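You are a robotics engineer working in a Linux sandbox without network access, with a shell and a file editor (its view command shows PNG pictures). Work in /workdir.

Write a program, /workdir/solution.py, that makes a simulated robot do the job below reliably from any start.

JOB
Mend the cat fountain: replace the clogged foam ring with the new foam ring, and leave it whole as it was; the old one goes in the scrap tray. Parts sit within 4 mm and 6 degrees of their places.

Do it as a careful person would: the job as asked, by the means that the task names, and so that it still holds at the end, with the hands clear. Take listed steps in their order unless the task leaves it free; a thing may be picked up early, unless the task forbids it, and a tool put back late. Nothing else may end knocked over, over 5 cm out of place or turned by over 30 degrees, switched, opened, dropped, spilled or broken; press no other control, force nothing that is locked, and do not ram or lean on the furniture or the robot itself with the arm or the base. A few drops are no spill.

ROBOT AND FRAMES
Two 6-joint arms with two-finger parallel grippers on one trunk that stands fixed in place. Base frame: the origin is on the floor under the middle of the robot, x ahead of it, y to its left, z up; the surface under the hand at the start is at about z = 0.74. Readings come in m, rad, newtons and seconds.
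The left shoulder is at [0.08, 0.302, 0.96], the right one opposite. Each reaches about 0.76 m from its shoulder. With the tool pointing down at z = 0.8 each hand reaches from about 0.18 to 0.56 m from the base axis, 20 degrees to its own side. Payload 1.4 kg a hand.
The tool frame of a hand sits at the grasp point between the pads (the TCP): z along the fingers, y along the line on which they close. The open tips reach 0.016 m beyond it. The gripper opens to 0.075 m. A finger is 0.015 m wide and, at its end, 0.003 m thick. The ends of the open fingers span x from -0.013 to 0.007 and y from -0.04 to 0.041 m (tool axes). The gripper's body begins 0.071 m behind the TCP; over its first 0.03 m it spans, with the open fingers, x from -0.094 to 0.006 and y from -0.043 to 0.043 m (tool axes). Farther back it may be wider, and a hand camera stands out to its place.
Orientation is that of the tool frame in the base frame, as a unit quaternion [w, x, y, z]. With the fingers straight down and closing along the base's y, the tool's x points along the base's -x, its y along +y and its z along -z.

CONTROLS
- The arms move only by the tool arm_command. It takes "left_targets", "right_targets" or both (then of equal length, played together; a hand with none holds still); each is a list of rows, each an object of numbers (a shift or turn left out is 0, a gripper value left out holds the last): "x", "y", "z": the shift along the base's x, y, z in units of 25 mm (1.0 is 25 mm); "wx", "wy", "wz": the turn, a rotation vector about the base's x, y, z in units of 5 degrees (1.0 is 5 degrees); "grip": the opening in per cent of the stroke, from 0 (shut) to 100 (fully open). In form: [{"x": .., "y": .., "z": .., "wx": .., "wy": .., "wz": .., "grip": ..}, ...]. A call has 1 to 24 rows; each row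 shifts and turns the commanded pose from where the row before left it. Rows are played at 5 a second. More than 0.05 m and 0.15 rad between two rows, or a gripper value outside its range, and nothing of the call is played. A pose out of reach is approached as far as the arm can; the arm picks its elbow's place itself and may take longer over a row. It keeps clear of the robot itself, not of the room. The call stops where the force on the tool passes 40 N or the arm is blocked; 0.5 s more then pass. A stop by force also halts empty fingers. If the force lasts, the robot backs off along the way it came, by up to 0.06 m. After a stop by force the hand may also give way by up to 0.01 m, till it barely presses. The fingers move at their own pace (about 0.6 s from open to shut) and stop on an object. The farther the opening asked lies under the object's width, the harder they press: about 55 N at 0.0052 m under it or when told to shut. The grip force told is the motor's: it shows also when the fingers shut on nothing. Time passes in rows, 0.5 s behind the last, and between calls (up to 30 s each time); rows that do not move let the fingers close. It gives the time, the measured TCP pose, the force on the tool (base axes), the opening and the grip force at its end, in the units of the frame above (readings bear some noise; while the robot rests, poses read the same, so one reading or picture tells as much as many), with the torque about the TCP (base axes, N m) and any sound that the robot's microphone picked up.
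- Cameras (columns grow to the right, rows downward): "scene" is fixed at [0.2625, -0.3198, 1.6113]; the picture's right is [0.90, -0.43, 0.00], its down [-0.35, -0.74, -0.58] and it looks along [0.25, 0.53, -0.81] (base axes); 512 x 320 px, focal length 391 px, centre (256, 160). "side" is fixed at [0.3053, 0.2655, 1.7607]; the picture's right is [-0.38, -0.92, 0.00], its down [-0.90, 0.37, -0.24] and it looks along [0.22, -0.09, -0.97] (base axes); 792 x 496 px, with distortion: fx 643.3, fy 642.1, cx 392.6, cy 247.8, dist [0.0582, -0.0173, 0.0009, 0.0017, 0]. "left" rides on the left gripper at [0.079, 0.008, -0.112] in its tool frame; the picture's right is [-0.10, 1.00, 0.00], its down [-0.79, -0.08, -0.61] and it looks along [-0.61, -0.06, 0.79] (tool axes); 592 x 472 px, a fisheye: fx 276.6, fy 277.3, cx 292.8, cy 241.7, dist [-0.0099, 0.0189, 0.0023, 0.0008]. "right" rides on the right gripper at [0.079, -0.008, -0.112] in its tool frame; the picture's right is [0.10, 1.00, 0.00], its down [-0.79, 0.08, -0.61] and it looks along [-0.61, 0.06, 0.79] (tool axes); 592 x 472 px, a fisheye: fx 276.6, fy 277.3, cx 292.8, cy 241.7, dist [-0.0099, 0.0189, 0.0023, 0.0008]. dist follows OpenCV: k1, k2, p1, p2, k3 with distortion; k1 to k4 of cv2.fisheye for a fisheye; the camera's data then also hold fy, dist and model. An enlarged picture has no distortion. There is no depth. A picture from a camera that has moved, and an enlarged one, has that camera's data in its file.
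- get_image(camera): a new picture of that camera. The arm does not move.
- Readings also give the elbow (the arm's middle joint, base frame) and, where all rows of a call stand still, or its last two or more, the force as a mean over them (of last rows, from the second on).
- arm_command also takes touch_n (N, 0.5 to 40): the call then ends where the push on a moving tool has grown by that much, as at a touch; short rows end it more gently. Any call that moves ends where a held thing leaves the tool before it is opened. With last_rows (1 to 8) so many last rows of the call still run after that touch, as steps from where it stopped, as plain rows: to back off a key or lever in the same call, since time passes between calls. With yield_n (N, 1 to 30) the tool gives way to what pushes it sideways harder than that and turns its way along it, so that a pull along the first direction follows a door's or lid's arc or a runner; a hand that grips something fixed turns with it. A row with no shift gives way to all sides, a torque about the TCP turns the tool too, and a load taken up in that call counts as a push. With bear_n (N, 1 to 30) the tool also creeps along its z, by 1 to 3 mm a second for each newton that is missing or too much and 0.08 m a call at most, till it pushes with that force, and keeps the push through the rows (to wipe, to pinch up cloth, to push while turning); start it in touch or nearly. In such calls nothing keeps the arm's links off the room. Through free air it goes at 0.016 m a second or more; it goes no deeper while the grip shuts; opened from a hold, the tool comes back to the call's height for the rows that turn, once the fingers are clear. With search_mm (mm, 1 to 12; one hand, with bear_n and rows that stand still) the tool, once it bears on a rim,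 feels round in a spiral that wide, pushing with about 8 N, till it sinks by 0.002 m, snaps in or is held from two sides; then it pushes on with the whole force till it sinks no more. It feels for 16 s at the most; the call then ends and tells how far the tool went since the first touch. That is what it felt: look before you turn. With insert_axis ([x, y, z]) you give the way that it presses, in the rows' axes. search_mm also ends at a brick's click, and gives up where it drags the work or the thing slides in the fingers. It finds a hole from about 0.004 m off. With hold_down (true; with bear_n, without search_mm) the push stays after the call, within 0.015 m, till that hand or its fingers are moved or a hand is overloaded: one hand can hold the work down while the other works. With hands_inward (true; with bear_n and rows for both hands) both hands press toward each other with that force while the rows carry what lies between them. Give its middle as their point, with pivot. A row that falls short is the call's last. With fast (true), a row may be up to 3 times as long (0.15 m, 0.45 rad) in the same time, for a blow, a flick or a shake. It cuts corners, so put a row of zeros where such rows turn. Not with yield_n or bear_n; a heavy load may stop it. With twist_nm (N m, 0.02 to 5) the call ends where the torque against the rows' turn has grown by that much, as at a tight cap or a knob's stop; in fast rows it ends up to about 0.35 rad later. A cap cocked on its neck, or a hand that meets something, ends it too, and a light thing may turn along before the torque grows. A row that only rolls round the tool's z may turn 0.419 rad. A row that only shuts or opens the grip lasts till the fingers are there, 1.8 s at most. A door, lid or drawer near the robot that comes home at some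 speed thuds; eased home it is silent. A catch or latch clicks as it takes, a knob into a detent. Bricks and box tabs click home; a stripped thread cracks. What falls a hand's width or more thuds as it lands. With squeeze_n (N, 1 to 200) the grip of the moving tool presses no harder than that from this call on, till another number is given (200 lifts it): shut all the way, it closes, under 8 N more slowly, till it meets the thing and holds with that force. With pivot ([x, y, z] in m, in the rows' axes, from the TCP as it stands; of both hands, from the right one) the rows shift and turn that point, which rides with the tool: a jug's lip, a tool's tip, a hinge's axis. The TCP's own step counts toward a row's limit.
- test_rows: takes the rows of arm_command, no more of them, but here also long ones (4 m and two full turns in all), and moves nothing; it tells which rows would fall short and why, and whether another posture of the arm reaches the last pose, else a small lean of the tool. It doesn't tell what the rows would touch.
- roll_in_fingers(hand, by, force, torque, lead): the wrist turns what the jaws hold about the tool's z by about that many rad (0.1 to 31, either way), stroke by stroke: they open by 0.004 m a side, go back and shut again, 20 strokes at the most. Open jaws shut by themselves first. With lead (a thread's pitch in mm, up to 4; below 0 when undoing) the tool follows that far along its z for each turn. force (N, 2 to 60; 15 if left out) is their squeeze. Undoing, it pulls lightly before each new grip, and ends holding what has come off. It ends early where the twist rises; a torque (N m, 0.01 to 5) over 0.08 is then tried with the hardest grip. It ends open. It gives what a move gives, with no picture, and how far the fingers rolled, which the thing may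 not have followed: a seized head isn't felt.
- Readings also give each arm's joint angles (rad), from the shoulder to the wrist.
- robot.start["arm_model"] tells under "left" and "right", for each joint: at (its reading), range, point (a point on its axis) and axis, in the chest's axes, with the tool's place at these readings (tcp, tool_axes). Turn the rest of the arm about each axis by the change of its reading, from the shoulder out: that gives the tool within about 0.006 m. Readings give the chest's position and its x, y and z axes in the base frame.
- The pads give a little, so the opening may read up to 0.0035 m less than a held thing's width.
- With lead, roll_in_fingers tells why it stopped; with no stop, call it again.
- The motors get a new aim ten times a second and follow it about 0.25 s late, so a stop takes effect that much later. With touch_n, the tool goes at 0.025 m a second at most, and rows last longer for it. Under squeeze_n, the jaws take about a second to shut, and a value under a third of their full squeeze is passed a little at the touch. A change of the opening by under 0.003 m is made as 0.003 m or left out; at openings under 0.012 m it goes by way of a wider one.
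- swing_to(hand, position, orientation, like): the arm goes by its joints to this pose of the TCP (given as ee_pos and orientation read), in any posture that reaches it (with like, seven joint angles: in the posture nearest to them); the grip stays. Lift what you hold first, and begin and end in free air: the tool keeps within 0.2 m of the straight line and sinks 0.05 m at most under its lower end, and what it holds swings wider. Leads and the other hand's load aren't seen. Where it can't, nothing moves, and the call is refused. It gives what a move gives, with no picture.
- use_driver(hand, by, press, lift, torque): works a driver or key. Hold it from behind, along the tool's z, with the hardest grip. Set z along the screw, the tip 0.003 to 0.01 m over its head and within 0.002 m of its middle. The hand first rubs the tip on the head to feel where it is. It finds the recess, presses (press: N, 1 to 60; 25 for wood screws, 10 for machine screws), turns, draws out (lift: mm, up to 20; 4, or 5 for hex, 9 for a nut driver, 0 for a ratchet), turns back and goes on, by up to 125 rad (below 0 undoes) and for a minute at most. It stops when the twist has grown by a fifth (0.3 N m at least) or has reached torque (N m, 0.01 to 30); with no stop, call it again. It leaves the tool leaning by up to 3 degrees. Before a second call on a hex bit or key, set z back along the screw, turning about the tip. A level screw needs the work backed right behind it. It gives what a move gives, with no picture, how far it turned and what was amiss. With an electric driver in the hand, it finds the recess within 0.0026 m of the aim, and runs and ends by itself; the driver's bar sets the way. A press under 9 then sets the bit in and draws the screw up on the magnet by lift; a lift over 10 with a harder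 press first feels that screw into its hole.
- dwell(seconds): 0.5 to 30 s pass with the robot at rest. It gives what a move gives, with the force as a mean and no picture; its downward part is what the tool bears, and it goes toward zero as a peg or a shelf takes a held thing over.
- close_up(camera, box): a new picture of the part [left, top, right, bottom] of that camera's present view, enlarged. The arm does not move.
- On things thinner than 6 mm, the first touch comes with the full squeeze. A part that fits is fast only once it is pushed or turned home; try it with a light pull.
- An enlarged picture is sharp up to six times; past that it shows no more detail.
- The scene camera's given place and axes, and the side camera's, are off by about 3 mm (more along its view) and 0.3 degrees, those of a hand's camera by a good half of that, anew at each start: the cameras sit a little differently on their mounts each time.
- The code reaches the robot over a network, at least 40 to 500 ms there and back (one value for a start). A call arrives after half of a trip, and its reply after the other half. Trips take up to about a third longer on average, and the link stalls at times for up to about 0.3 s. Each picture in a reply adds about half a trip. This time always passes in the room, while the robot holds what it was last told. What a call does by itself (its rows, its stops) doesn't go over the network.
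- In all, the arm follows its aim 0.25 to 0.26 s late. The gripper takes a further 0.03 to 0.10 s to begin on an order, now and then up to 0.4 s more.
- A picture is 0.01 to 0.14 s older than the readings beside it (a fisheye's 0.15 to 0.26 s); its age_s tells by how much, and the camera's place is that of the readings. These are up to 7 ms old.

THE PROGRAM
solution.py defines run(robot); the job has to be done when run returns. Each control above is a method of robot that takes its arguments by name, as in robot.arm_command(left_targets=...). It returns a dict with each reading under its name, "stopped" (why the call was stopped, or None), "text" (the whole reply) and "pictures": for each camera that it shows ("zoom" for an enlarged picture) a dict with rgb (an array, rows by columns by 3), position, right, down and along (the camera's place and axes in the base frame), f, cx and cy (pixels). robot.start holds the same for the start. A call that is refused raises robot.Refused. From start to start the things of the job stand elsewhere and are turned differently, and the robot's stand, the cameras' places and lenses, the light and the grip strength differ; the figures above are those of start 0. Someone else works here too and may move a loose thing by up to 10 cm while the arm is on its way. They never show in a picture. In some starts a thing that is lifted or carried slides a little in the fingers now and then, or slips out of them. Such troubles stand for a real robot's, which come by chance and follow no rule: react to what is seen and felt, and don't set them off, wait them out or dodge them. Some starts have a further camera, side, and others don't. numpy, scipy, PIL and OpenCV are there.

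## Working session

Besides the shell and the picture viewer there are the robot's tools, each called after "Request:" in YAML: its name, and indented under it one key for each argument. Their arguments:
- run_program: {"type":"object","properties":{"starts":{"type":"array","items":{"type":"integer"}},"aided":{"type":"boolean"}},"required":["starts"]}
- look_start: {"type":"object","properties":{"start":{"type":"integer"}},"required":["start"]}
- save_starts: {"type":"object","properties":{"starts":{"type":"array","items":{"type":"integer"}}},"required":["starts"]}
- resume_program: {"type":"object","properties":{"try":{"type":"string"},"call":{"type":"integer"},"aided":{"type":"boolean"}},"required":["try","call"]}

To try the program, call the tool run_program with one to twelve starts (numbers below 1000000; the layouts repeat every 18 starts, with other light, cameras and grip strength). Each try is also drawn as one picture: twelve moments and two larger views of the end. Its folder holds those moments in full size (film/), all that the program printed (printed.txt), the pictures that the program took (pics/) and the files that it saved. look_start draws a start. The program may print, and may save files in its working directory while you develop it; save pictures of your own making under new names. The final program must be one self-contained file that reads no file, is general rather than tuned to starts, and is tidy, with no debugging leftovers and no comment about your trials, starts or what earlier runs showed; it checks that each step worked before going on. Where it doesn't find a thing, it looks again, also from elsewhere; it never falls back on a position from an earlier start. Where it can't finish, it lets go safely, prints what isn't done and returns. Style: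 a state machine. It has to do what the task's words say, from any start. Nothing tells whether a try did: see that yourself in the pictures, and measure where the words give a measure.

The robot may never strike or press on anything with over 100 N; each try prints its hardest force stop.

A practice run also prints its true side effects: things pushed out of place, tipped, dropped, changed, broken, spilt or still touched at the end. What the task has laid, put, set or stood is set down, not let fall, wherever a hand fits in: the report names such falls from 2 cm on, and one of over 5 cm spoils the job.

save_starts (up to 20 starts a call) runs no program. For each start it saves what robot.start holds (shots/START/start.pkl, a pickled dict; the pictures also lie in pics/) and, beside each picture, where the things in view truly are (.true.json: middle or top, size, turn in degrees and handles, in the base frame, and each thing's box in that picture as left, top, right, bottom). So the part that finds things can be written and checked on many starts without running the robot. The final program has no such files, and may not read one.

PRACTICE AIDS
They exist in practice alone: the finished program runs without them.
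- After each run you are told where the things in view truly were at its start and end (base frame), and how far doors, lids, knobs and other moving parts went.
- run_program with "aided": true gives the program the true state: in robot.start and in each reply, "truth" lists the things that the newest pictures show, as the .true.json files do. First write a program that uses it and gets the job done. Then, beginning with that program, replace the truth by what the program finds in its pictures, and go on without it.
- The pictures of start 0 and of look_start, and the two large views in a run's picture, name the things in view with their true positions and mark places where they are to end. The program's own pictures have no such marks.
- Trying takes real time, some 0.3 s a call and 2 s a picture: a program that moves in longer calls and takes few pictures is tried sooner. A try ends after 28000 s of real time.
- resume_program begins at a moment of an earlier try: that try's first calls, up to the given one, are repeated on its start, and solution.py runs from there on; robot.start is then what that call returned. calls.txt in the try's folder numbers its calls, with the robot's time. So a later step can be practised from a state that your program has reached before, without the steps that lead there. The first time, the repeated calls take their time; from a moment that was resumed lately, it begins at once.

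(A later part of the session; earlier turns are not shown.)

View /workdir/pics/a.png

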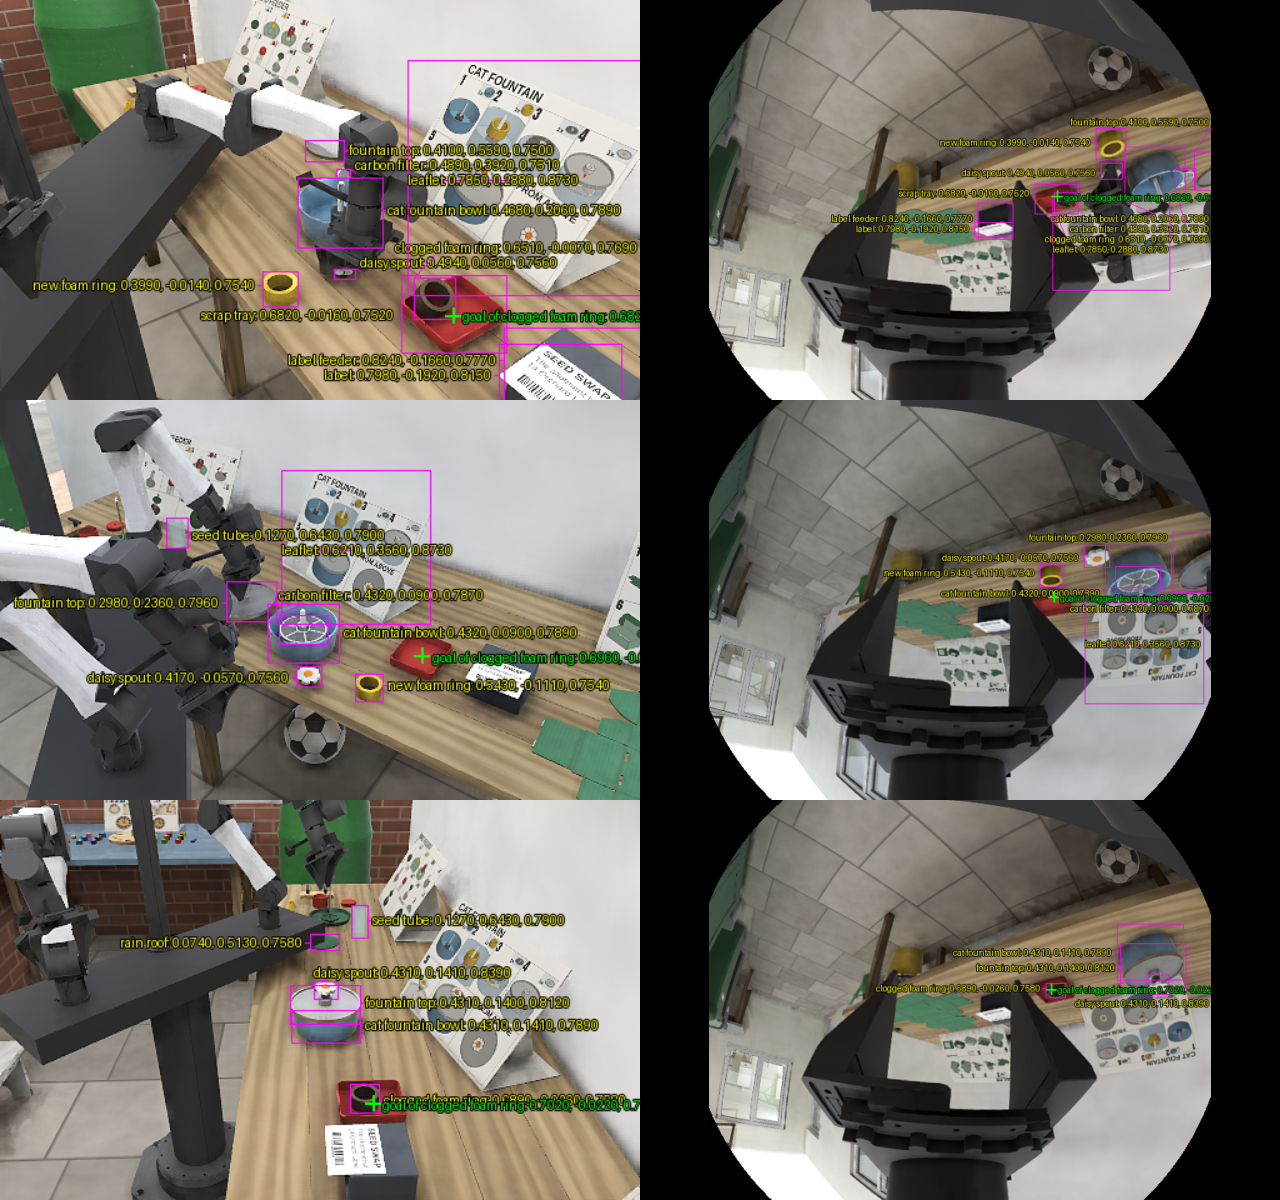

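```bash
cd /workdir; wc -l src/*.py; cat src/a_geom.py src/b_parts.py
```

```text
  128 src/a_geom.py
  142 src/b_parts.py
  276 src/c_view.py
  301 src/d_arm.py
  129 src/e_bench.py
  250 src/f_scene.py
  231 src/g_plan.py
  382 src/h_job.py
 1839 total
"""Replace the cat fountain's clogged foam ring.

The daisy, the top and the filter are lifted off the riser tube and parked on the bench, the old
ring goes into the scrap tray, and the new ring, the filter, the top and the daisy go back on.
All parts are round, so each is located by fitting its circular edges in a hand camera's picture.
The same fits calibrate the arm, whose readings are off by some degrees at each joint.
"""
from copy import copy
from dataclasses import dataclass
from enum import Enum
from functools import cache, cached_property
from itertools import chain, islice

import cv2
import numpy as np
from scipy.spatial.transform import Rotation

UP = np.array([0.0, 0.0, 1.0])


# ---------------------------------------------------------------- geometry

def lengths(vectors):
    return np.sqrt(np.einsum('...i,...i', vectors, vectors))


def unit(v):
    v = np.asarray(v, float)
    return v / np.maximum(lengths(v), 1e-12)[..., None]


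def norm(v):
    return float(np.linalg.norm(v))


def turn(rotvec):
    return cv2.Rodrigues(np.array(rotvec, float))[0]


def rotvec(matrix):
    return Rotation.from_matrix(matrix).as_rotvec()


def angle_between(a, b):
    return float(np.arctan2(norm(np.cross(a, b)), np.dot(a, b)))


def align(a, b):
    """The smallest rotation that takes direction a to direction b."""
    return turn(unit(np.cross(a, b)) * angle_between(a, b))


def wrap(angle, period=2 * np.pi):
    return (angle + period / 2) % period - period / 2


def frame(rotation=np.eye(3), position=(0, 0, 0)):
    pose = np.eye(4)
    pose[:3, :3], pose[:3, 3] = rotation, position
    return pose


def inverse(pose):
    return frame(pose[:3, :3].T, -pose[:3, :3].T @ pose[:3, 3])


def carry(pose, points):
    return np.asarray(points) @ pose[:3, :3].T + pose[:3, 3]


def shifted(pose, shift):
    return frame(position=shift) @ pose


def difference(first, last):
    """The shift and the rotation vector that lead from one pose to another."""
    return last[:3, 3] - first[:3, 3], rotvec(last[:3, :3] @ first[:3, :3].T)


def about(point, rotation):
    """A rotation about a point."""
    return frame(rotation, point - rotation @ point)


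def attitude(heading, lean):
    """Tool axes with the fingers down, leant forward by lean, and the camera facing heading."""
    return turn(heading * UP) @ turn([0, -lean, 0]) @ np.diag([-1.0, 1.0, -1.0])


def heading_of(pose):
    return float(np.arctan2(-pose[0, 1], pose[1, 1]))


def lean_of(pose):
    return float(np.arctan2(pose[:3, 2] @ ahead(heading_of(pose)), -pose[2, 2]))


def bearing(v):
    return float(np.arctan2(v[1], v[0]))


def ahead(heading):
    return np.array([np.cos(heading), np.sin(heading), 0.0])


def upright(position, yaw=0.0):
    return frame(turn(yaw * UP), position)


def yaw_of(pose):
    return bearing(align(pose[:3, 2], UP) @ pose[:3, 0])


def tilt_of(pose):
    return angle_between(pose[:3, 2], UP)


def tilts(most, spacing):
    """Rotations that lay the vertical every way, by up to most."""
    return [turn(tilt * way) for tilt in np.arange(0, most + spacing / 2, spacing)
            for way in circle(1, 0, max(1, round(2 * np.pi * np.sin(tilt) / spacing)))]


def circle(radius, height, count):
    a = np.arange(count) * 2 * np.pi / count
    return np.c_[radius * np.cos(a), radius * np.sin(a), np.full(count, height)]


# ---------------------------------------------------------------- the things of the job

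RIM_STEP = 0.0005


@dataclass(frozen=True, eq=False)
class Rim:
    """An upright edge that is no circle: points along it, RIM_STEP apart, and their outward normals."""
    points: np.ndarray
    outward: np.ndarray
    foot: float
    top: float


def petal_rim(count, distance, radius, foot, top):
    angles = np.arange(-1, 1, RIM_STEP / radius)
    ways = circle(1, 0, count)
    outward = np.vstack([np.outer(np.cos(angles), way) + np.outer(np.sin(angles), np.cross(UP, way)) for way in ways])
    return Rim(np.repeat(distance * ways, len(angles), axis=0) + radius * outward, outward, foot, top)


def box_rim(size, corner, top):
    core = np.r_[size / 2 - corner, 0]
    rays = circle(1, 0, int(2 * size.sum() / RIM_STEP))
    points = rays * norm(size) / 2
    for _ in range(20):
        outward = unit(points - points.clip(-core, core))
        edge = points.clip(-core, core) + corner * outward
        points = rays * lengths(edge)[:, None]
    return Rim(edge, outward, 0, top)


@dataclass(frozen=True, eq=False)
class Shape:
    """A thing round an upright axis; all heights count from its foot."""
    circles: tuple = ()  # sharp edges: (radius, height)
    walls: tuple = ()  # cylinders that show an outline: (radius, foot, top)
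    solids: tuple = ()  # what blocks the view: (inner radius, outer radius, foot, top)
    rim: Rim = None

    @cached_property
    def radius(self):
        return max(s[1] for s in self.solids) if self.solids else lengths(self.rim.points).max()

    @cached_property
    def height(self):
        return max(s[3] for s in self.solids) if self.solids else self.rim.top

    @property
    def middle(self):
        return self.height / 2 * UP

    def heights(self, pose):
        """The heights of its lowest and its highest point."""
        found = [pose[2, 3] + z * pose[2, 2] + side * outer * np.sin(tilt_of(pose))
                 for _, outer, foot, top in self.solids for z in (foot, top) for side in (1, -1)]
        return min(found), max(found)

    def resting(self, rotation, place):
        """The pose in which it is turned like this and rests on a place."""
        return frame(rotation, place - np.r_[(rotation @ self.middle)[:2], self.heights(frame(rotation))[0]])


def stack(*layers):
    """One shape out of (shape, height of its foot) pairs."""
    return Shape(tuple((r, z + h) for s, h in layers for r, z in s.circles),
                 tuple((r, a + h, b + h) for s, h in layers for r, a, b in s.walls),
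                 tuple((i, o, a + h, b + h) for s, h in layers for i, o, a, b in s.solids))


@dataclass(frozen=True, eq=False)
class Thing:
    name: str
    shape: Shape
    colour: str
    symmetry: float  # the turn after which it looks the same


@dataclass(frozen=True, eq=False)
class Part(Thing):
    seat: float  # the height of its foot in the whole fountain
    entry: float  # the height of its foot where it meets the tube or the pump
    play: float  # how far off centre it may be there
    hold: float  # how far over its foot it is gripped
    depth: float  # how far beyond the TCP the pads meet it
    width: float
    squeeze: float
    topples: float  # the greatest tilt at which it is looked for
    soft: bool = False  # off the pump, the fingers close to its width only, so that it stays round


EIGHTH = np.pi / 4
TUBE_TOP = 0.0985
BOWL = Shape(circles=((0.078, 0.0032), (0.085, 0.0603), (0.0807, 0.0618), (0.0734, 0.0094), (0.02, 0.0065),
                      (0.02, 0.0333), (0.0048, TUBE_TOP)),
             walls=((0.02, 0.0065, 0.0333), (0.006, 0.036, 0.097)),
             solids=((0, 0.077, 0.003, 0.006), (0.075, 0.078, 0.003, 0.03), (0.077, 0.081, 0.03, 0.055),
                     (0.0807, 0.085, 0.055, 0.0603), (0, 0.02, 0.006, 0.0333), (0, 0.006, 0, TUBE_TOP)))
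RING_SHAPE = Shape(circles=((0.029, 0), (0.029, 0.028), (0.022, 0.028), (0.021, 0.027)), walls=((0.029, 0, 0.028),),
                   solids=((0.0215, 0.029, 0, 0.028),))
FILTER_SHAPE = Shape(circles=((0.058, 0), (0.058, 0.008), (0.0538, 0.0092), (0.017, 0.0092), (0.014, 0.0092),
                              (0.014, 0.022), (0.0064, 0.022)),
                     walls=((0.014, 0.009, 0.022),), solids=((0, 0.058, 0, 0.008), (0, 0.014, 0, 0.022)))
TOP_SHAPE = Shape(circles=((0.086, 0.0006), (0.086, 0.0091), (0.0818, 0.0091), (0.0818, 0.003), (0.016, 0.0033),
                           (0.016, 0.0183), (0.0066, 0.0198)),
                  walls=((0.016, 0.0033, 0.0183),),
                  solids=((0, 0.086, 0.0006, 0.003), (0.0818, 0.086, 0.0006, 0.0091), (0, 0.016, 0, 0.0183),
                          (0, 0.0146, 0, 0.0198)))
DAISY_SHAPE = Shape(circles=((0.011, 0), (0.0075, 0), (0.0108, 0.029)), walls=((0.011, 0, 0.02),),
                    solids=((0, 0.011, 0, 0.02), (0, 0.026, 0.0215, 0.028)),
                    rim=petal_rim(8, 0.018, 0.009, 0.0203, 0.0285))

TRAY_SIZE, TRAY_FLOOR = np.array([0.11, 0.13]), 0.004

FOUNTAIN = Thing('fountain', BOWL, 'grey', 2 * np.pi)
TRAY = Thing('scrap tray', Shape(rim=box_rim(TRAY_SIZE, 0.01, 0.025)), 'red', np.pi)
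OLD_RING = Part('clogged ring', RING_SHAPE, 'dark', np.pi / 18, seat=0.006, entry=0.036, play=0.004,
                hold=0.023, depth=0.01, width=0.056, squeeze=8, topples=np.pi / 2, soft=True)
NEW_RING = Part('new ring', RING_SHAPE, 'yellow', np.pi / 18, seat=0.006, entry=0.036, play=0.004,
                hold=0.023, depth=0.01, width=0.056, squeeze=8, topples=np.pi / 2, soft=True)
FILTER = Part('filter', FILTER_SHAPE, 'grey', np.pi / 3, seat=0.036, entry=TUBE_TOP, play=0.0016,
              hold=0.0202, depth=0.01, width=0.027, squeeze=40, topples=np.pi / 3)
TOP = Part('top', TOP_SHAPE, 'grey', np.pi / 18, seat=0.062, entry=TUBE_TOP, play=0.0016,
           hold=0.0147, depth=0.01, width=0.0325, squeeze=50, topples=np.pi / 3)
DAISY = Part('daisy', DAISY_SHAPE, 'grey', EIGHTH, seat=0.082, entry=TUBE_TOP, play=0.0016,
             hold=0.0245, depth=0.005, width=0.055, squeeze=15, topples=np.pi)
AS_FOUND = (OLD_RING, FILTER, TOP, DAISY)
MENDED = (NEW_RING, FILTER, TOP, DAISY)

FULL_OPENING = 0.075
FINGERTIP = np.array([0, 0, 0.016])
HAND_BALLS = np.array(  # x, y, z in the tool frame, and radius: fingers, body, wrist and camera
    [[x, side * y, z, r] for side in (1, -1) for x, y, z, r in (
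        (-1, 40, 8, 8), (-8, 44, -15, 15), (-16, 48, -42, 22), (-22, 38, -85, 34), (-66, 20, -92, 30))]
    + [[-44, 0, -150, 42], [-44, 0, -220, 50], [38, 0, -115, 20], [79, 0, -112, 27]]) / 1000
FINGER_OUTLINE = (
    np.array([[6, 41.5, 9], [6, 43.1, 0], [6, 44.8, -10], [6, 46.4, -15], [6, 48.6, -20], [6, 52.7, -30],
              [6, 56.8, -40]]) / 1000,
    np.array([[-8, 37.5, 12], [-13.9, 37.5, 4], [-17.3, 37.5, 0], [-24.1, 37.5, -10], [-29.1, 37.5, -20],
              [-35.6, 37.5, -30]]) / 1000)
```

```bash
cd /workdir; cat src/d_arm.py
```

```text
# ---------------------------------------------------------------- the arms

JOINTS = [0, 1, 3, 4, 5, 6]
STIFFNESS = np.array([80.0, 80, 80, 10, 10, 10])  # N m per rad
STICTION = 0.013  # how far a command runs ahead before the tool changes from rising to sinking


class Trouble(Exception):
    """A step did not go as it should."""


class Missing(Trouble):
    """A thing is not where it was."""

    def __init__(self, thing):
        super().__init__(f'the {thing.name} is not found')
        self.thing = thing


class Link:
    """The robot, its latest readings and the sounds it has heard."""

    def __init__(self, robot):
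        self.robot = robot
        self.readings = dict(robot.start)
        self.sounds = ''

    def call(self, name, **arguments):
        try:
            reply = getattr(self.robot, name)(**arguments)
        except self.robot.Refused as refusal:
            raise Trouble(f'{name} was refused: {refusal}') from refusal
        self.readings.update(reply)
        self.sounds += ''.join(line for line in reply['text'].splitlines() if line.startswith('heard'))
        return reply


class Arm:
    """One arm. Poses are true ones: the readings, corrected by the calibrated joint errors."""

    def __init__(self, link, side):
        self.link, self.side = link, side
        start = link.robot.start
        model = start['arm_model'][side]
        chest = frame(np.array(start['chest axes'], float).T, start['chest position'])
        self.axes = unit(np.array(model['axis'])[JOINTS]) @ chest[:3, :3].T
        self.points = carry(chest, np.array(model['point'])[JOINTS])
        self.rest = np.array(model['at'])[JOINTS]
        self.limits = np.array(model['range'])[JOINTS].T
        self.tool_at_rest = chest @ frame(Rotation.from_matrix(np.array(model['tool_axes']).T).as_matrix(), model['tcp'])
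        self.shoulder = self.points[0]
        self.span = lengths(np.diff(self.points[1:5], axis=0)).sum()
        self.wrist = carry(inverse(self.tool_at_rest), self.points[4])
        self.errors = np.zeros(9)  # six joint offsets, and the sag of the three joints that bear weight
        self.lens = {k: v for k, v in start['pictures'][side].items() if k != 'rgb'}
        first = View(start['pictures'][side])
        self.mount = inverse(self.read_pose) @ first.pose
        score, offset = finger_offset(first, self.read_pose)
        self.mount_error = offset if score > 0.5 else np.zeros(3)

    def reading(self, name):
        return self.link.readings[f'{self.side}_{name}']

    @property
    def joints(self):
        return np.array(self.reading('joint angles'))[JOINTS]

    @property
    def opening(self):
        return self.reading('opening')

    @property
    def push(self):
        """How hard the tool pushes down, friction included."""
        return self.reading('ft_force')[2]

    @property
    def read_pose(self):
        w, x, y, z = self.reading('orientation')
        return frame(Rotation.from_quat([x, y, z, w]).as_matrix(), self.reading('ee_pos'))

    @property
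    def pose(self):
        return self.correction(self.joints) @ self.read_pose

    def chain(self, joints):
        """The tool's pose and each joint's axis and place."""
        pose, axes, points = np.eye(4), [], []
        for axis, point, angle in zip(self.axes, self.points, joints - self.rest):
            axes.append(pose[:3, :3] @ axis)
            points.append(carry(pose, point))
            pose = pose @ about(point, turn(axis * angle))
        return pose @ self.tool_at_rest, np.array(axes), np.array(points)

    def correction(self, joints, errors=None):
        """The motion from the tool's read pose to its true one."""
        errors = self.errors if errors is None else errors
        tool, axes, points = self.chain(joints)
        hand = carry(tool, [-0.044, 0, -0.13])
        masses = np.array([(points[1] + points[2]) / 2, (points[2] + points[3]) / 2, hand])
        angles = errors[:6].copy()
        for k in range(3):
            load = np.cross(masses[k:] - points[k + 1], -UP).sum(0) @ axes[k + 1]
            angles[k + 1] += errors[6 + k] * load
        return self.chain(joints + angles)[0] @ inverse(tool)

    def solve(self, pose, seed=None):
        """Joint angles for a read pose, and whether they reach it."""
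        joints = self.joints if seed is None else seed
        for _ in range(40):
            tool, axes, points = self.chain(joints)
            miss = np.r_[pose[:3, 3] - tool[:3, 3], 0.3 * rotvec(pose[:3, :3] @ tool[:3, :3].T)]
            if norm(miss) < 1e-4:
                return joints, True
            slope = np.c_[np.cross(axes, tool[:3, 3] - points), 0.3 * axes].T
            step = np.linalg.solve(slope.T @ slope + 1e-5 * np.eye(6), slope.T @ miss)
            joints = np.clip(joints + step / max(1, 2.5 * abs(step).max()), *self.limits)
        return joints, False

    def to_read(self, pose):
        """What the readings show when the tool truly is at this pose."""
        joints = self.joints
        for _ in range(2):
            joints, _ = self.solve(inverse(self.correction(joints)) @ pose, joints)
        return inverse(self.correction(joints)) @ pose

    def heading_to(self, point):
        return bearing(point[:2] - self.shoulder[:2])

    def reaches(self, pose, spare):
        """Whether the arm gets to a pose, and spare (m) beyond it, well within its joints' ranges."""
        heading = self.heading_to(pose[:3, 3])
        if norm(carry(pose, self.wrist) - self.points[1]) > self.span + 0.05:
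            return False
        joints = np.array([-heading, 0.5, 1.5, 0.7, np.pi / 2, 0])
        for trial in (pose, shifted(pose, spare * ahead(heading))):
            joints, reached = self.solve(inverse(self.correction(joints)) @ trial, joints)
            if not reached or np.any(joints < self.limits[0] + 0.1) or np.any(joints > self.limits[1] - 0.1):
                return False
        return True

    def play(self, rows, **options):
        """Play rows of (shift, rotation vector)."""
        rows = [dict(zip(('x', 'y', 'z', 'wx', 'wy', 'wz'), map(float, np.r_[shift / 0.025, np.degrees(spin) / 5])))
                for shift, spin in rows]
        for first in range(0, len(rows), 24):
            reply = self.link.call('arm_command', **{f'{self.side}_targets': rows[first:first + 24]}, **options)
            if reply['stopped']:
                raise Trouble(reply['stopped'])

    def move(self, *waypoints, step=0.03):
        """Go through the waypoints in straight lines."""
        poses = [self.read_pose, *map(self.to_read, waypoints)]
        self.play([row for a, b in zip(poses, poses[1:]) for row in rows_between(a, b, step)])

    def settle(self, pose, tolerance, tries=8):
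        """Go to a pose and work off what the soft joints leave; height and tilt count for less."""
        for _ in range(tries):
            shift, spin = difference(self.pose, pose)
            if max(norm(shift[:2]), abs(shift[2]) / 2, norm(spin) * 0.07) < tolerance:
                return True
            self.move(pose)
        return False

    def lower(self, pose, step, patience=0.01):
        """Sink along the plumb line through a pose, down to it or lightly onto what is in the way.

        The tool counts as held up once its command has run patience (m) ahead. Gives the height that is left.
        """
        left, lead, slack = self.pose[2, 3] - pose[2, 3], np.zeros((2, 3)), STICTION
        while left > 0.0007:
            if -lead[0, 2] > patience + slack:
                self.play([-lead / 2] * 2)
                break
            aim = shifted(pose, max(left - step, min(left - 0.003, 0)) * UP)
            asked = self.pose[2, 3] - aim[2, 3]
            self.move(aim)
            left, behind = self.pose[2, 3] - pose[2, 3], np.array(difference(self.pose, aim))
            lead, slack = (lead + behind, slack) if -behind[0, 2] > 0.4 * asked else (0 * lead, 0)
        return left

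    def lift(self, height, step=0.01):
        """Rise along the plumb line, unless something holds the tool down."""
        start, risen, lead = self.pose, 0, 0
        while risen < height - 0.003:
            if lead > STICTION + 0.03 or -self.push > 12:
                raise Trouble('something holds the hand down')
            aim = min(risen + step, height + 0.002)
            self.move(shifted(start, aim * UP))
            risen = self.pose[2, 3] - start[2, 3]
            lead += aim - risen

    def bent(self, joints, force, moment=np.zeros(3), point=np.zeros(3)):
        """The pose to command so that the joints bear this load at a point of the tool."""
        tool, axes, points = self.chain(joints)
        return self.chain(joints + (np.cross(axes, carry(tool, point) - points) @ force + axes @ moment) / STIFFNESS)[0]

    def relax(self):
        """Stop pushing on whatever the tool touches."""
        load = self.bent(self.joints, np.array(self.reading('ft_force')), np.array(self.reading('moment')))
        self.play(rows_between(self.chain(self.joints)[0], load, 0.03))

    def grip(self, opening, **options):
        row = {'grip': float(np.clip(100 * opening / FULL_OPENING, 0, 100))}
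        self.link.call('arm_command', **{f'{self.side}_targets': [row]}, **options)

    def shoot(self, tool='get_image', key=None, **arguments):
        picture = self.link.call(tool, camera=self.side, **arguments)['pictures'][key or self.side]
        return Shot(self, View(picture), self.joints, self.read_pose, self.opening)

    def close_up(self, points, margin):
        """An enlarged picture of these points and margin (m) around them."""
        camera = self.pose @ self.mount
        pixels = project(self.lens, camera, points)
        pad = margin * self.lens['f'] / norm(points.mean(0) - camera[:3, 3])
        middle, half = (pixels.min(0) + pixels.max(0)) / 2, np.clip(np.ptp(pixels, axis=0).max() / 2 + pad, 55, 170)
        size = 2 * np.array([self.lens['cx'], self.lens['cy']]) - 16
        low = np.clip(middle - half, 0, size - 2 * half)
        return self.shoot('close_up', 'zoom', box=[int(v) for v in (*low, *(low + 2 * half))])


def rows_between(first, last, step):
    shift, spin = difference(first, last)
    count = int(np.ceil(max(norm(shift) / step, norm(spin) / 0.1, 1)))
    return [(shift / count, spin / count)] * count


@dataclass
class Shot:
    """A hand camera's picture, with the readings it was taken at."""
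    arm: Arm
    as_read: View
    joints: np.ndarray
    read_pose: np.ndarray
    opening: float

    @property
    def view(self):
        """The picture, placed by the arm's present calibration."""
        correction = self.arm.correction(self.joints)
        tool, view = correction @ self.read_pose, copy(self.as_read)
        view.pose = shifted(correction @ view.pose, tool[:3, :3] @ self.arm.mount_error)
        view.screens = [gripper_screen(tool, self.opening)]
        return view


class Calibration:
    """A Kalman filter over both arms' joint errors, the bench's height and the places of the things."""

    def __init__(self, arms, names, bench):
        self.arms = arms
        self.slots = {name: slice(19 + 2 * i, 21 + 2 * i) for i, name in enumerate(names)}
        arm_spread = np.r_[np.radians([0.7, 1.0, 1.0, 3.0, 2.0, 4.0]), 0.015, 0.02, 0.05]
        self.state = np.r_[np.zeros(18), bench, np.zeros(2 * len(names))]
        self.covariance = np.diag(np.r_[arm_spread, arm_spread, 0.003, np.ones(2 * len(names))] ** 2)

    @property
    def bench(self):
        return float(self.state[18])

    def place(self, name):
        return np.r_[self.state[self.slots[name]], self.bench]

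    def set_place(self, name, place, spread):
        slot = self.slots[name]
        self.state[slot] = place[:2]
        self.covariance[slot, :] = self.covariance[:, slot] = 0
        self.covariance[slot, slot] = spread ** 2 * np.eye(2)

    def update(self, shot, name, fit):
        """Learn from a fit of a thing that stands on the bench; gives whether it was credible, and its pose."""
        arm, joints = shot.arm, shot.joints
        own = slice(9 * self.arms.index(arm), 9 * self.arms.index(arm) + 9)
        self.covariance[self.slots[name], self.slots[name]] += 0.0005 ** 2 * np.eye(2)
        as_read = inverse(arm.correction(joints)) @ fit.pose

        def mismatch(state):
            pose = arm.correction(joints, state[own]) @ as_read
            return np.r_[pose[:3, 3] - np.r_[state[self.slots[name]], state[18]], -pose[1, 2], pose[0, 2]]

        noise = 4 * np.linalg.inv(fit.information + np.diag([1e3] * 3 + [30] * 2))
        noise += np.diag([0.001, 0.001, 0.001, 0.005, 0.005]) ** 2
        used = np.r_[own, 18, self.slots[name]]
        state = self.state
        for _ in range(2):
            miss = mismatch(state)
            slope = np.zeros((5, len(state)))
            for i in used:
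                slope[:, i] = (mismatch(state + 1e-6 * (np.arange(len(state)) == i)) - miss) / 1e-6
            spread = slope @ self.covariance @ slope.T + noise
            gain = self.covariance @ slope.T @ np.linalg.inv(spread)
            surprise = miss + slope @ (self.state - state)
            state = self.state - gain @ surprise
        credible = surprise @ np.linalg.solve(spread, surprise) < 6 ** 2
        if credible:
            self.state, self.covariance = state, self.covariance - gain @ spread @ gain.T
            for i, each in enumerate(self.arms):
                each.errors = state[9 * i:9 * i + 9]
        return credible, arm.correction(joints) @ as_read
```

```bash
cd /workdir; cat src/g_plan.py
```

```text
# ---------------------------------------------------------------- planning

LEANS = np.radians([20, 12, 28, 35, 42, 49])
SWINGS = np.radians([0, 15, -15, 30, -30, 50, -50, 70, -70, 90, -90])
LEAST_LEAN = np.radians(-25)
HOVER = 0.04  # of the TCP over a thing's top


def grasp_of(part, heading, lean):
    """The tool's pose in a part's own frame, for gripping it."""
    axes = attitude(heading, lean)
    return frame(axes, part.hold * UP - axes @ [-0.003, 0, part.depth])


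def stretched(tool):
    return angle_between(tool[:3, 2], -UP) > max(LEANS) - 0.05


def askew(grasp):
    """The tilt that a part keeps if it is gripped like this and turned upright as far as the hand can."""
    return lean_of(grasp) - np.clip(lean_of(grasp), LEAST_LEAN, max(LEANS) + 0.02)


def rise_at(part, base):
    """How far a part is lifted to come free of what it stands in or on."""
    return TUBE_TOP + 0.02 - part.seat if base is FOUNTAIN else 0.05


@dataclass
class Route:
    """How a part is gripped and where it is put: in the fountain, in the tray or (base None) on the bench."""
    arm: Arm
    grasp: np.ndarray
    goal: np.ndarray
    base: Thing = None


class Planner:
    """Chooses hand poses, paths and parking spots that are within reach and clear of everything."""

    def __init__(self, scene, left, right):
        self.scene, self.left, self.right = scene, left, right

    def clearance(self, tool, but=(), load=None):
        """The gap (m) that the hand, and the part it carries, leave to the things on the bench."""
        scene = self.scene
        centres, radii = carry(tool, HAND_BALLS[:, :3]), HAND_BALLS[:, 3]
        gaps = [(centres[:, 2] - scene.bench - radii)[radii > 0.018]]
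        if load:
            rim = carry(tool @ load.grip, circle(load.part.shape.radius, 0, 12))
            centres, radii = np.vstack([centres, rim, rim.mean(0)]), np.r_[radii, np.zeros(13)]
        things = [(lengths((centres - c)[:, :2]) - r, h) for c, r, h in scene.cylinders(but)]
        if scene.map:
            things.append((cell_value(scene.map.gap, centres), UNKNOWN_HEIGHT))
        for aside, height in things:
            gaps.append(np.hypot(aside.clip(0), (centres[:, 2] - scene.bench - height).clip(0)) - radii)
        return min(gap.min() for gap in gaps)

    def path(self, start, goal):
        """Waypoints that lead to the goal over everything in the way."""
        for level in min(start[2, 3], goal[2, 3]) + np.arange(0, 0.2, 0.015):
            first, last = (shifted(pose, max(level - pose[2, 3], 0) * UP) for pose in (start, goal))
            shift, spin = difference(first, last)
            between = (frame(turn(t * spin) @ first[:3, :3], first[:3, 3] + t * shift) for t in np.linspace(0, 1, 20))
            if all(self.clearance(pose, load=self.scene.hold) > 0.012 for pose in between):
                break
        return first, last, goal

    def workable(self, arm, tool, but, rise):
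        """Whether the hand has room at a pose and can come down to it from rise (m) above."""
        spare = 0.008 if stretched(tool) else 0.03
        return (self.clearance(tool, but) > 0.008 and arm.reaches(tool, spare)
                and arm.reaches(shifted(tool, rise * UP), spare * 0.7))

    def placing(self, arm, part, grasp, place, base=None, but=()):
        """A pose in which a part that is gripped like this can stand at a place, or None."""
        for heading in arm.heading_to(place) + SWINGS:
            rotation = turn(heading * UP) @ turn([0, askew(grasp), 0]) @ turn(-heading_of(grasp) * UP)
            pose = part.shape.resting(rotation, place)
            if self.workable(arm, pose @ grasp, (part, base, *but), rise_at(part, base)):
                return pose
        return None

    def ending(self, arm, part, grasp, but=()):
        """A route that takes a part straight to its end, or None."""
        if askew(grasp):
            return None
        if part is OLD_RING:
            base, middle = TRAY, self.scene.place(TRAY) + TRAY_FLOOR * UP
            shorts = (0, 0.008, 0.016) if stretched(grasp) else (0,)
            places = [middle - short * ahead(arm.heading_to(middle)) for short in shorts]
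        else:
            base, places = FOUNTAIN, [self.scene.place(FOUNTAIN) + part.seat * UP] * (arm is self.left)
        for place in places:
            goal = self.placing(arm, part, grasp, place, base, but)
            if goal is not None:
                return Route(arm, grasp, goal, base)
        return None

    def grasps(self, part):
        """Ways to grip a part where it is, as (arm, grasp); the hubs' flats lie between the daisy's petals."""
        pose, base = self.scene.pose(part), FOUNTAIN if part in self.scene.stack else None
        for lean in LEANS:
            for arm in (self.left,) if base else (self.left, self.right):
                radial = arm.heading_to(pose[:3, 3]) - self.scene.yaw[part]
                flats = sorted(wrap(EIGHTH / 2 - radial, EIGHTH) + EIGHTH * np.arange(-1, 2), key=abs)
                for swing in (*flats[:2] * (part.shape is not RING_SHAPE), *SWINGS):
                    grasp = grasp_of(part, radial + swing, lean)
                    if self.workable(arm, pose @ grasp, (part, base), rise_at(part, base)):
                        yield arm, grasp
                        break

    def rescues(self, part):
        """Ways to grip a lying part across a level diameter, as (arm, grasp); first those that right it best."""
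        scene, pose = self.scene, self.scene.pose(part)
        but = (part, *scene.near(carry(pose, part.shape.middle), part.shape.radius))
        leans = np.radians(np.arange(-180, 180, 10) if part.shape.radius < FULL_OPENING / 2 else np.arange(-20, 41, 10))
        grasps = [grasp_of(part, heading, lean) for heading in np.radians(np.arange(0, 360, 10)) for lean in leans]
        grasps = [grasp for grasp in grasps if abs((pose @ grasp)[2, 1]) < 0.2 and -(pose @ grasp)[2, 2] > 0.64
                  and abs(askew(grasp)) < max(tilt_of(pose) - 0.6, 0.01) and self.fits_in(pose @ grasp)]
        grasps.sort(key=lambda g: 5 * abs(askew(g)) + abs(lean_of(g) - 0.35) + 3 * abs((pose @ g)[2, 1])
                    + abs(lean_of(pose @ g) - 0.35) / 2)
        found = ((arm, grasp) for grasp in grasps for arm in (self.left, self.right)
                 if self.workable(arm, pose @ grasp, but, 0.05))
        return islice(found, 8)

    def fits_in(self, tool):
        """Whether the hand is clear of the fountain's walls, also inside the bowl."""
        balls = carry(tool, HAND_BALLS[:, :3]) - self.scene.place(FOUNTAIN)
        off = lengths(balls[:, :2])
        return all(np.all(np.hypot(np.maximum(off - outer, inner - off).clip(0), (balls[:, 2] - top).clip(0))
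                          > HAND_BALLS[:, 3] - 0.002) for inner, outer, _, top in self.scene.shape(FOUNTAIN).solids)

    def viewpoint(self, place):
        """An arm and a pose for a close look at a place."""
        for back in np.arange(0, 0.3, 0.04):
            for arm in (self.left, self.right):
                heading = arm.heading_to(place)
                pose = frame(attitude(heading, 0.2 + 2 * back), place + 0.12 * UP - back * ahead(heading))
                if self.clearance(pose) > 0.012 and arm.reaches(pose, 0.01):
                    return arm, pose
        return None, None

    def route(self, part, park, grasps):
        """A route with one of these grasps: to the part's end, or to a spot if it must wait or can't get there."""
        spare = []
        for arm, grasp in grasps:
            route = None if park else self.ending(arm, part, grasp)
            if route:
                return route
            spare.append((arm, grasp))
            if park:
                break
        for arm, grasp in chain(spare, grasps):
            route = self.parking(arm, part, grasp)
            if route:
                return route
        raise Trouble(f'no way was found to move the {part.name}')

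    def spots(self, part, taken, elbow_room):
        """Free places for a part, the handiest first; elbow_room (m) is how much more room is worth having."""
        scene = self.scene
        room = scene.map.room - 0.01
        for centre, radius, _ in scene.cylinders([part]) + taken:
            room = np.minimum(room, lengths(CELLS - centre[:2]) - radius - 0.015)
        spare = room - max(part.shape.radius, 0.04)
        goal = scene.place(TRAY if part is OLD_RING else FOUNTAIN)[:2]
        reach = np.min([lengths(CELLS - arm.shoulder[:2]) for arm in (self.left, self.right)], axis=0)
        cost = lengths(CELLS - goal) + abs(reach - 0.42) - 4 * spare.clip(None, elbow_room)
        cost[(spare < 0) | (reach > 0.62)] = np.inf
        for _ in range(40):
            cell = np.unravel_index(cost.argmin(), cost.shape)
            if np.isinf(cost[cell]):
                return
            yield np.r_[CELLS[cell], scene.bench]
            cost[disc(CELLS[cell], 0.03)] = np.inf

    def parking(self, arm, part, grasp):
        """A route to a spot from which a part can go on to its end later; room is left for larger parts."""
        gone = MENDED if part is OLD_RING else ()

        @cache
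        def can_end(hand, each, lean):
            return bool(self.ending(hand, each, grasp_of(each, 0, lean), gone))

        def goes_on(each, place):
            return any(can_end(hand, each, lean)
                       and self.placing(hand, each, grasp_of(each, 0, lean), place, but=gone) is not None
                       for lean in LEANS for hand in (self.left, self.right))

        taken = []
        for each in (*(other for other in (TOP, FILTER) if other in self.scene.stack and other is not part), part):
            goals = (self.placing(arm, each, grasp, place)
                     for place in self.spots(each, taken, 0.06 if askew(grasp) else 0.025))
            goal = next((goal for goal in goals if goal is not None and goes_on(each, goal[:3, 3])), None)
            if goal is None:
                return None
            taken.append((goal[:3, 3], max(each.shape.radius, 0.04), each.shape.height))
        return Route(arm, grasp, goal)

    def fitting_yaw(self, hold, home):
        """The yaw to give a held part in the fountain: the one it had, or one that looks the same."""
        arm, part = hold.arm, hold.part
        place = self.scene.place(FOUNTAIN) + part.seat * UP
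        radial = yaw_of(hold.pose) + wrap(arm.heading_to(place) - heading_of(arm.pose))
        home = radial if home is None else radial + wrap(home - radial)
        alike = sorted(home + part.symmetry * np.arange(-18, 19), key=lambda yaw: abs(yaw - radial))
        for yaw in [home] * (abs(home - radial) < 1) + alike[:9]:
            if self.workable(arm, hold.tool_for(upright(place, yaw)), [FOUNTAIN], rise_at(part, FOUNTAIN)):
                return yaw
        raise Trouble(f'the {part.name} cannot be brought over the fountain')

    def pressing_lean(self):
        """The least lean at which the hand reaches the daisy's top."""
        top = self.scene.place(FOUNTAIN) + 0.14 * UP
        heading = self.left.heading_to(top)
        return next((lean for lean in sorted(LEANS) if self.left.reaches(frame(attitude(heading, lean), top), 0.012)),
                    max(LEANS))

    def prying_axes(self):
        """The hand's heading and axes for spreading its fingers between the top and the daisy."""
        place = self.scene.place(FOUNTAIN)
        for heading in self.left.heading_to(place) + np.radians([0, 20, -20, 40, -40, 60, -60, 80, -80]):
            for roll in (1, -1):
                axes = attitude(heading, np.radians(66)) @ turn(roll * np.pi / 2 * UP)
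                poses = [frame(axes, place - back * ahead(heading) + up * UP) for back, up in ((0.04, 0.09), (0.1, 0.115))]
                if all(self.workable(self.left, pose, [FOUNTAIN], 0.04) for pose in poses):
                    return heading, axes
        raise Trouble('the hand finds no room beside the daisy')
```

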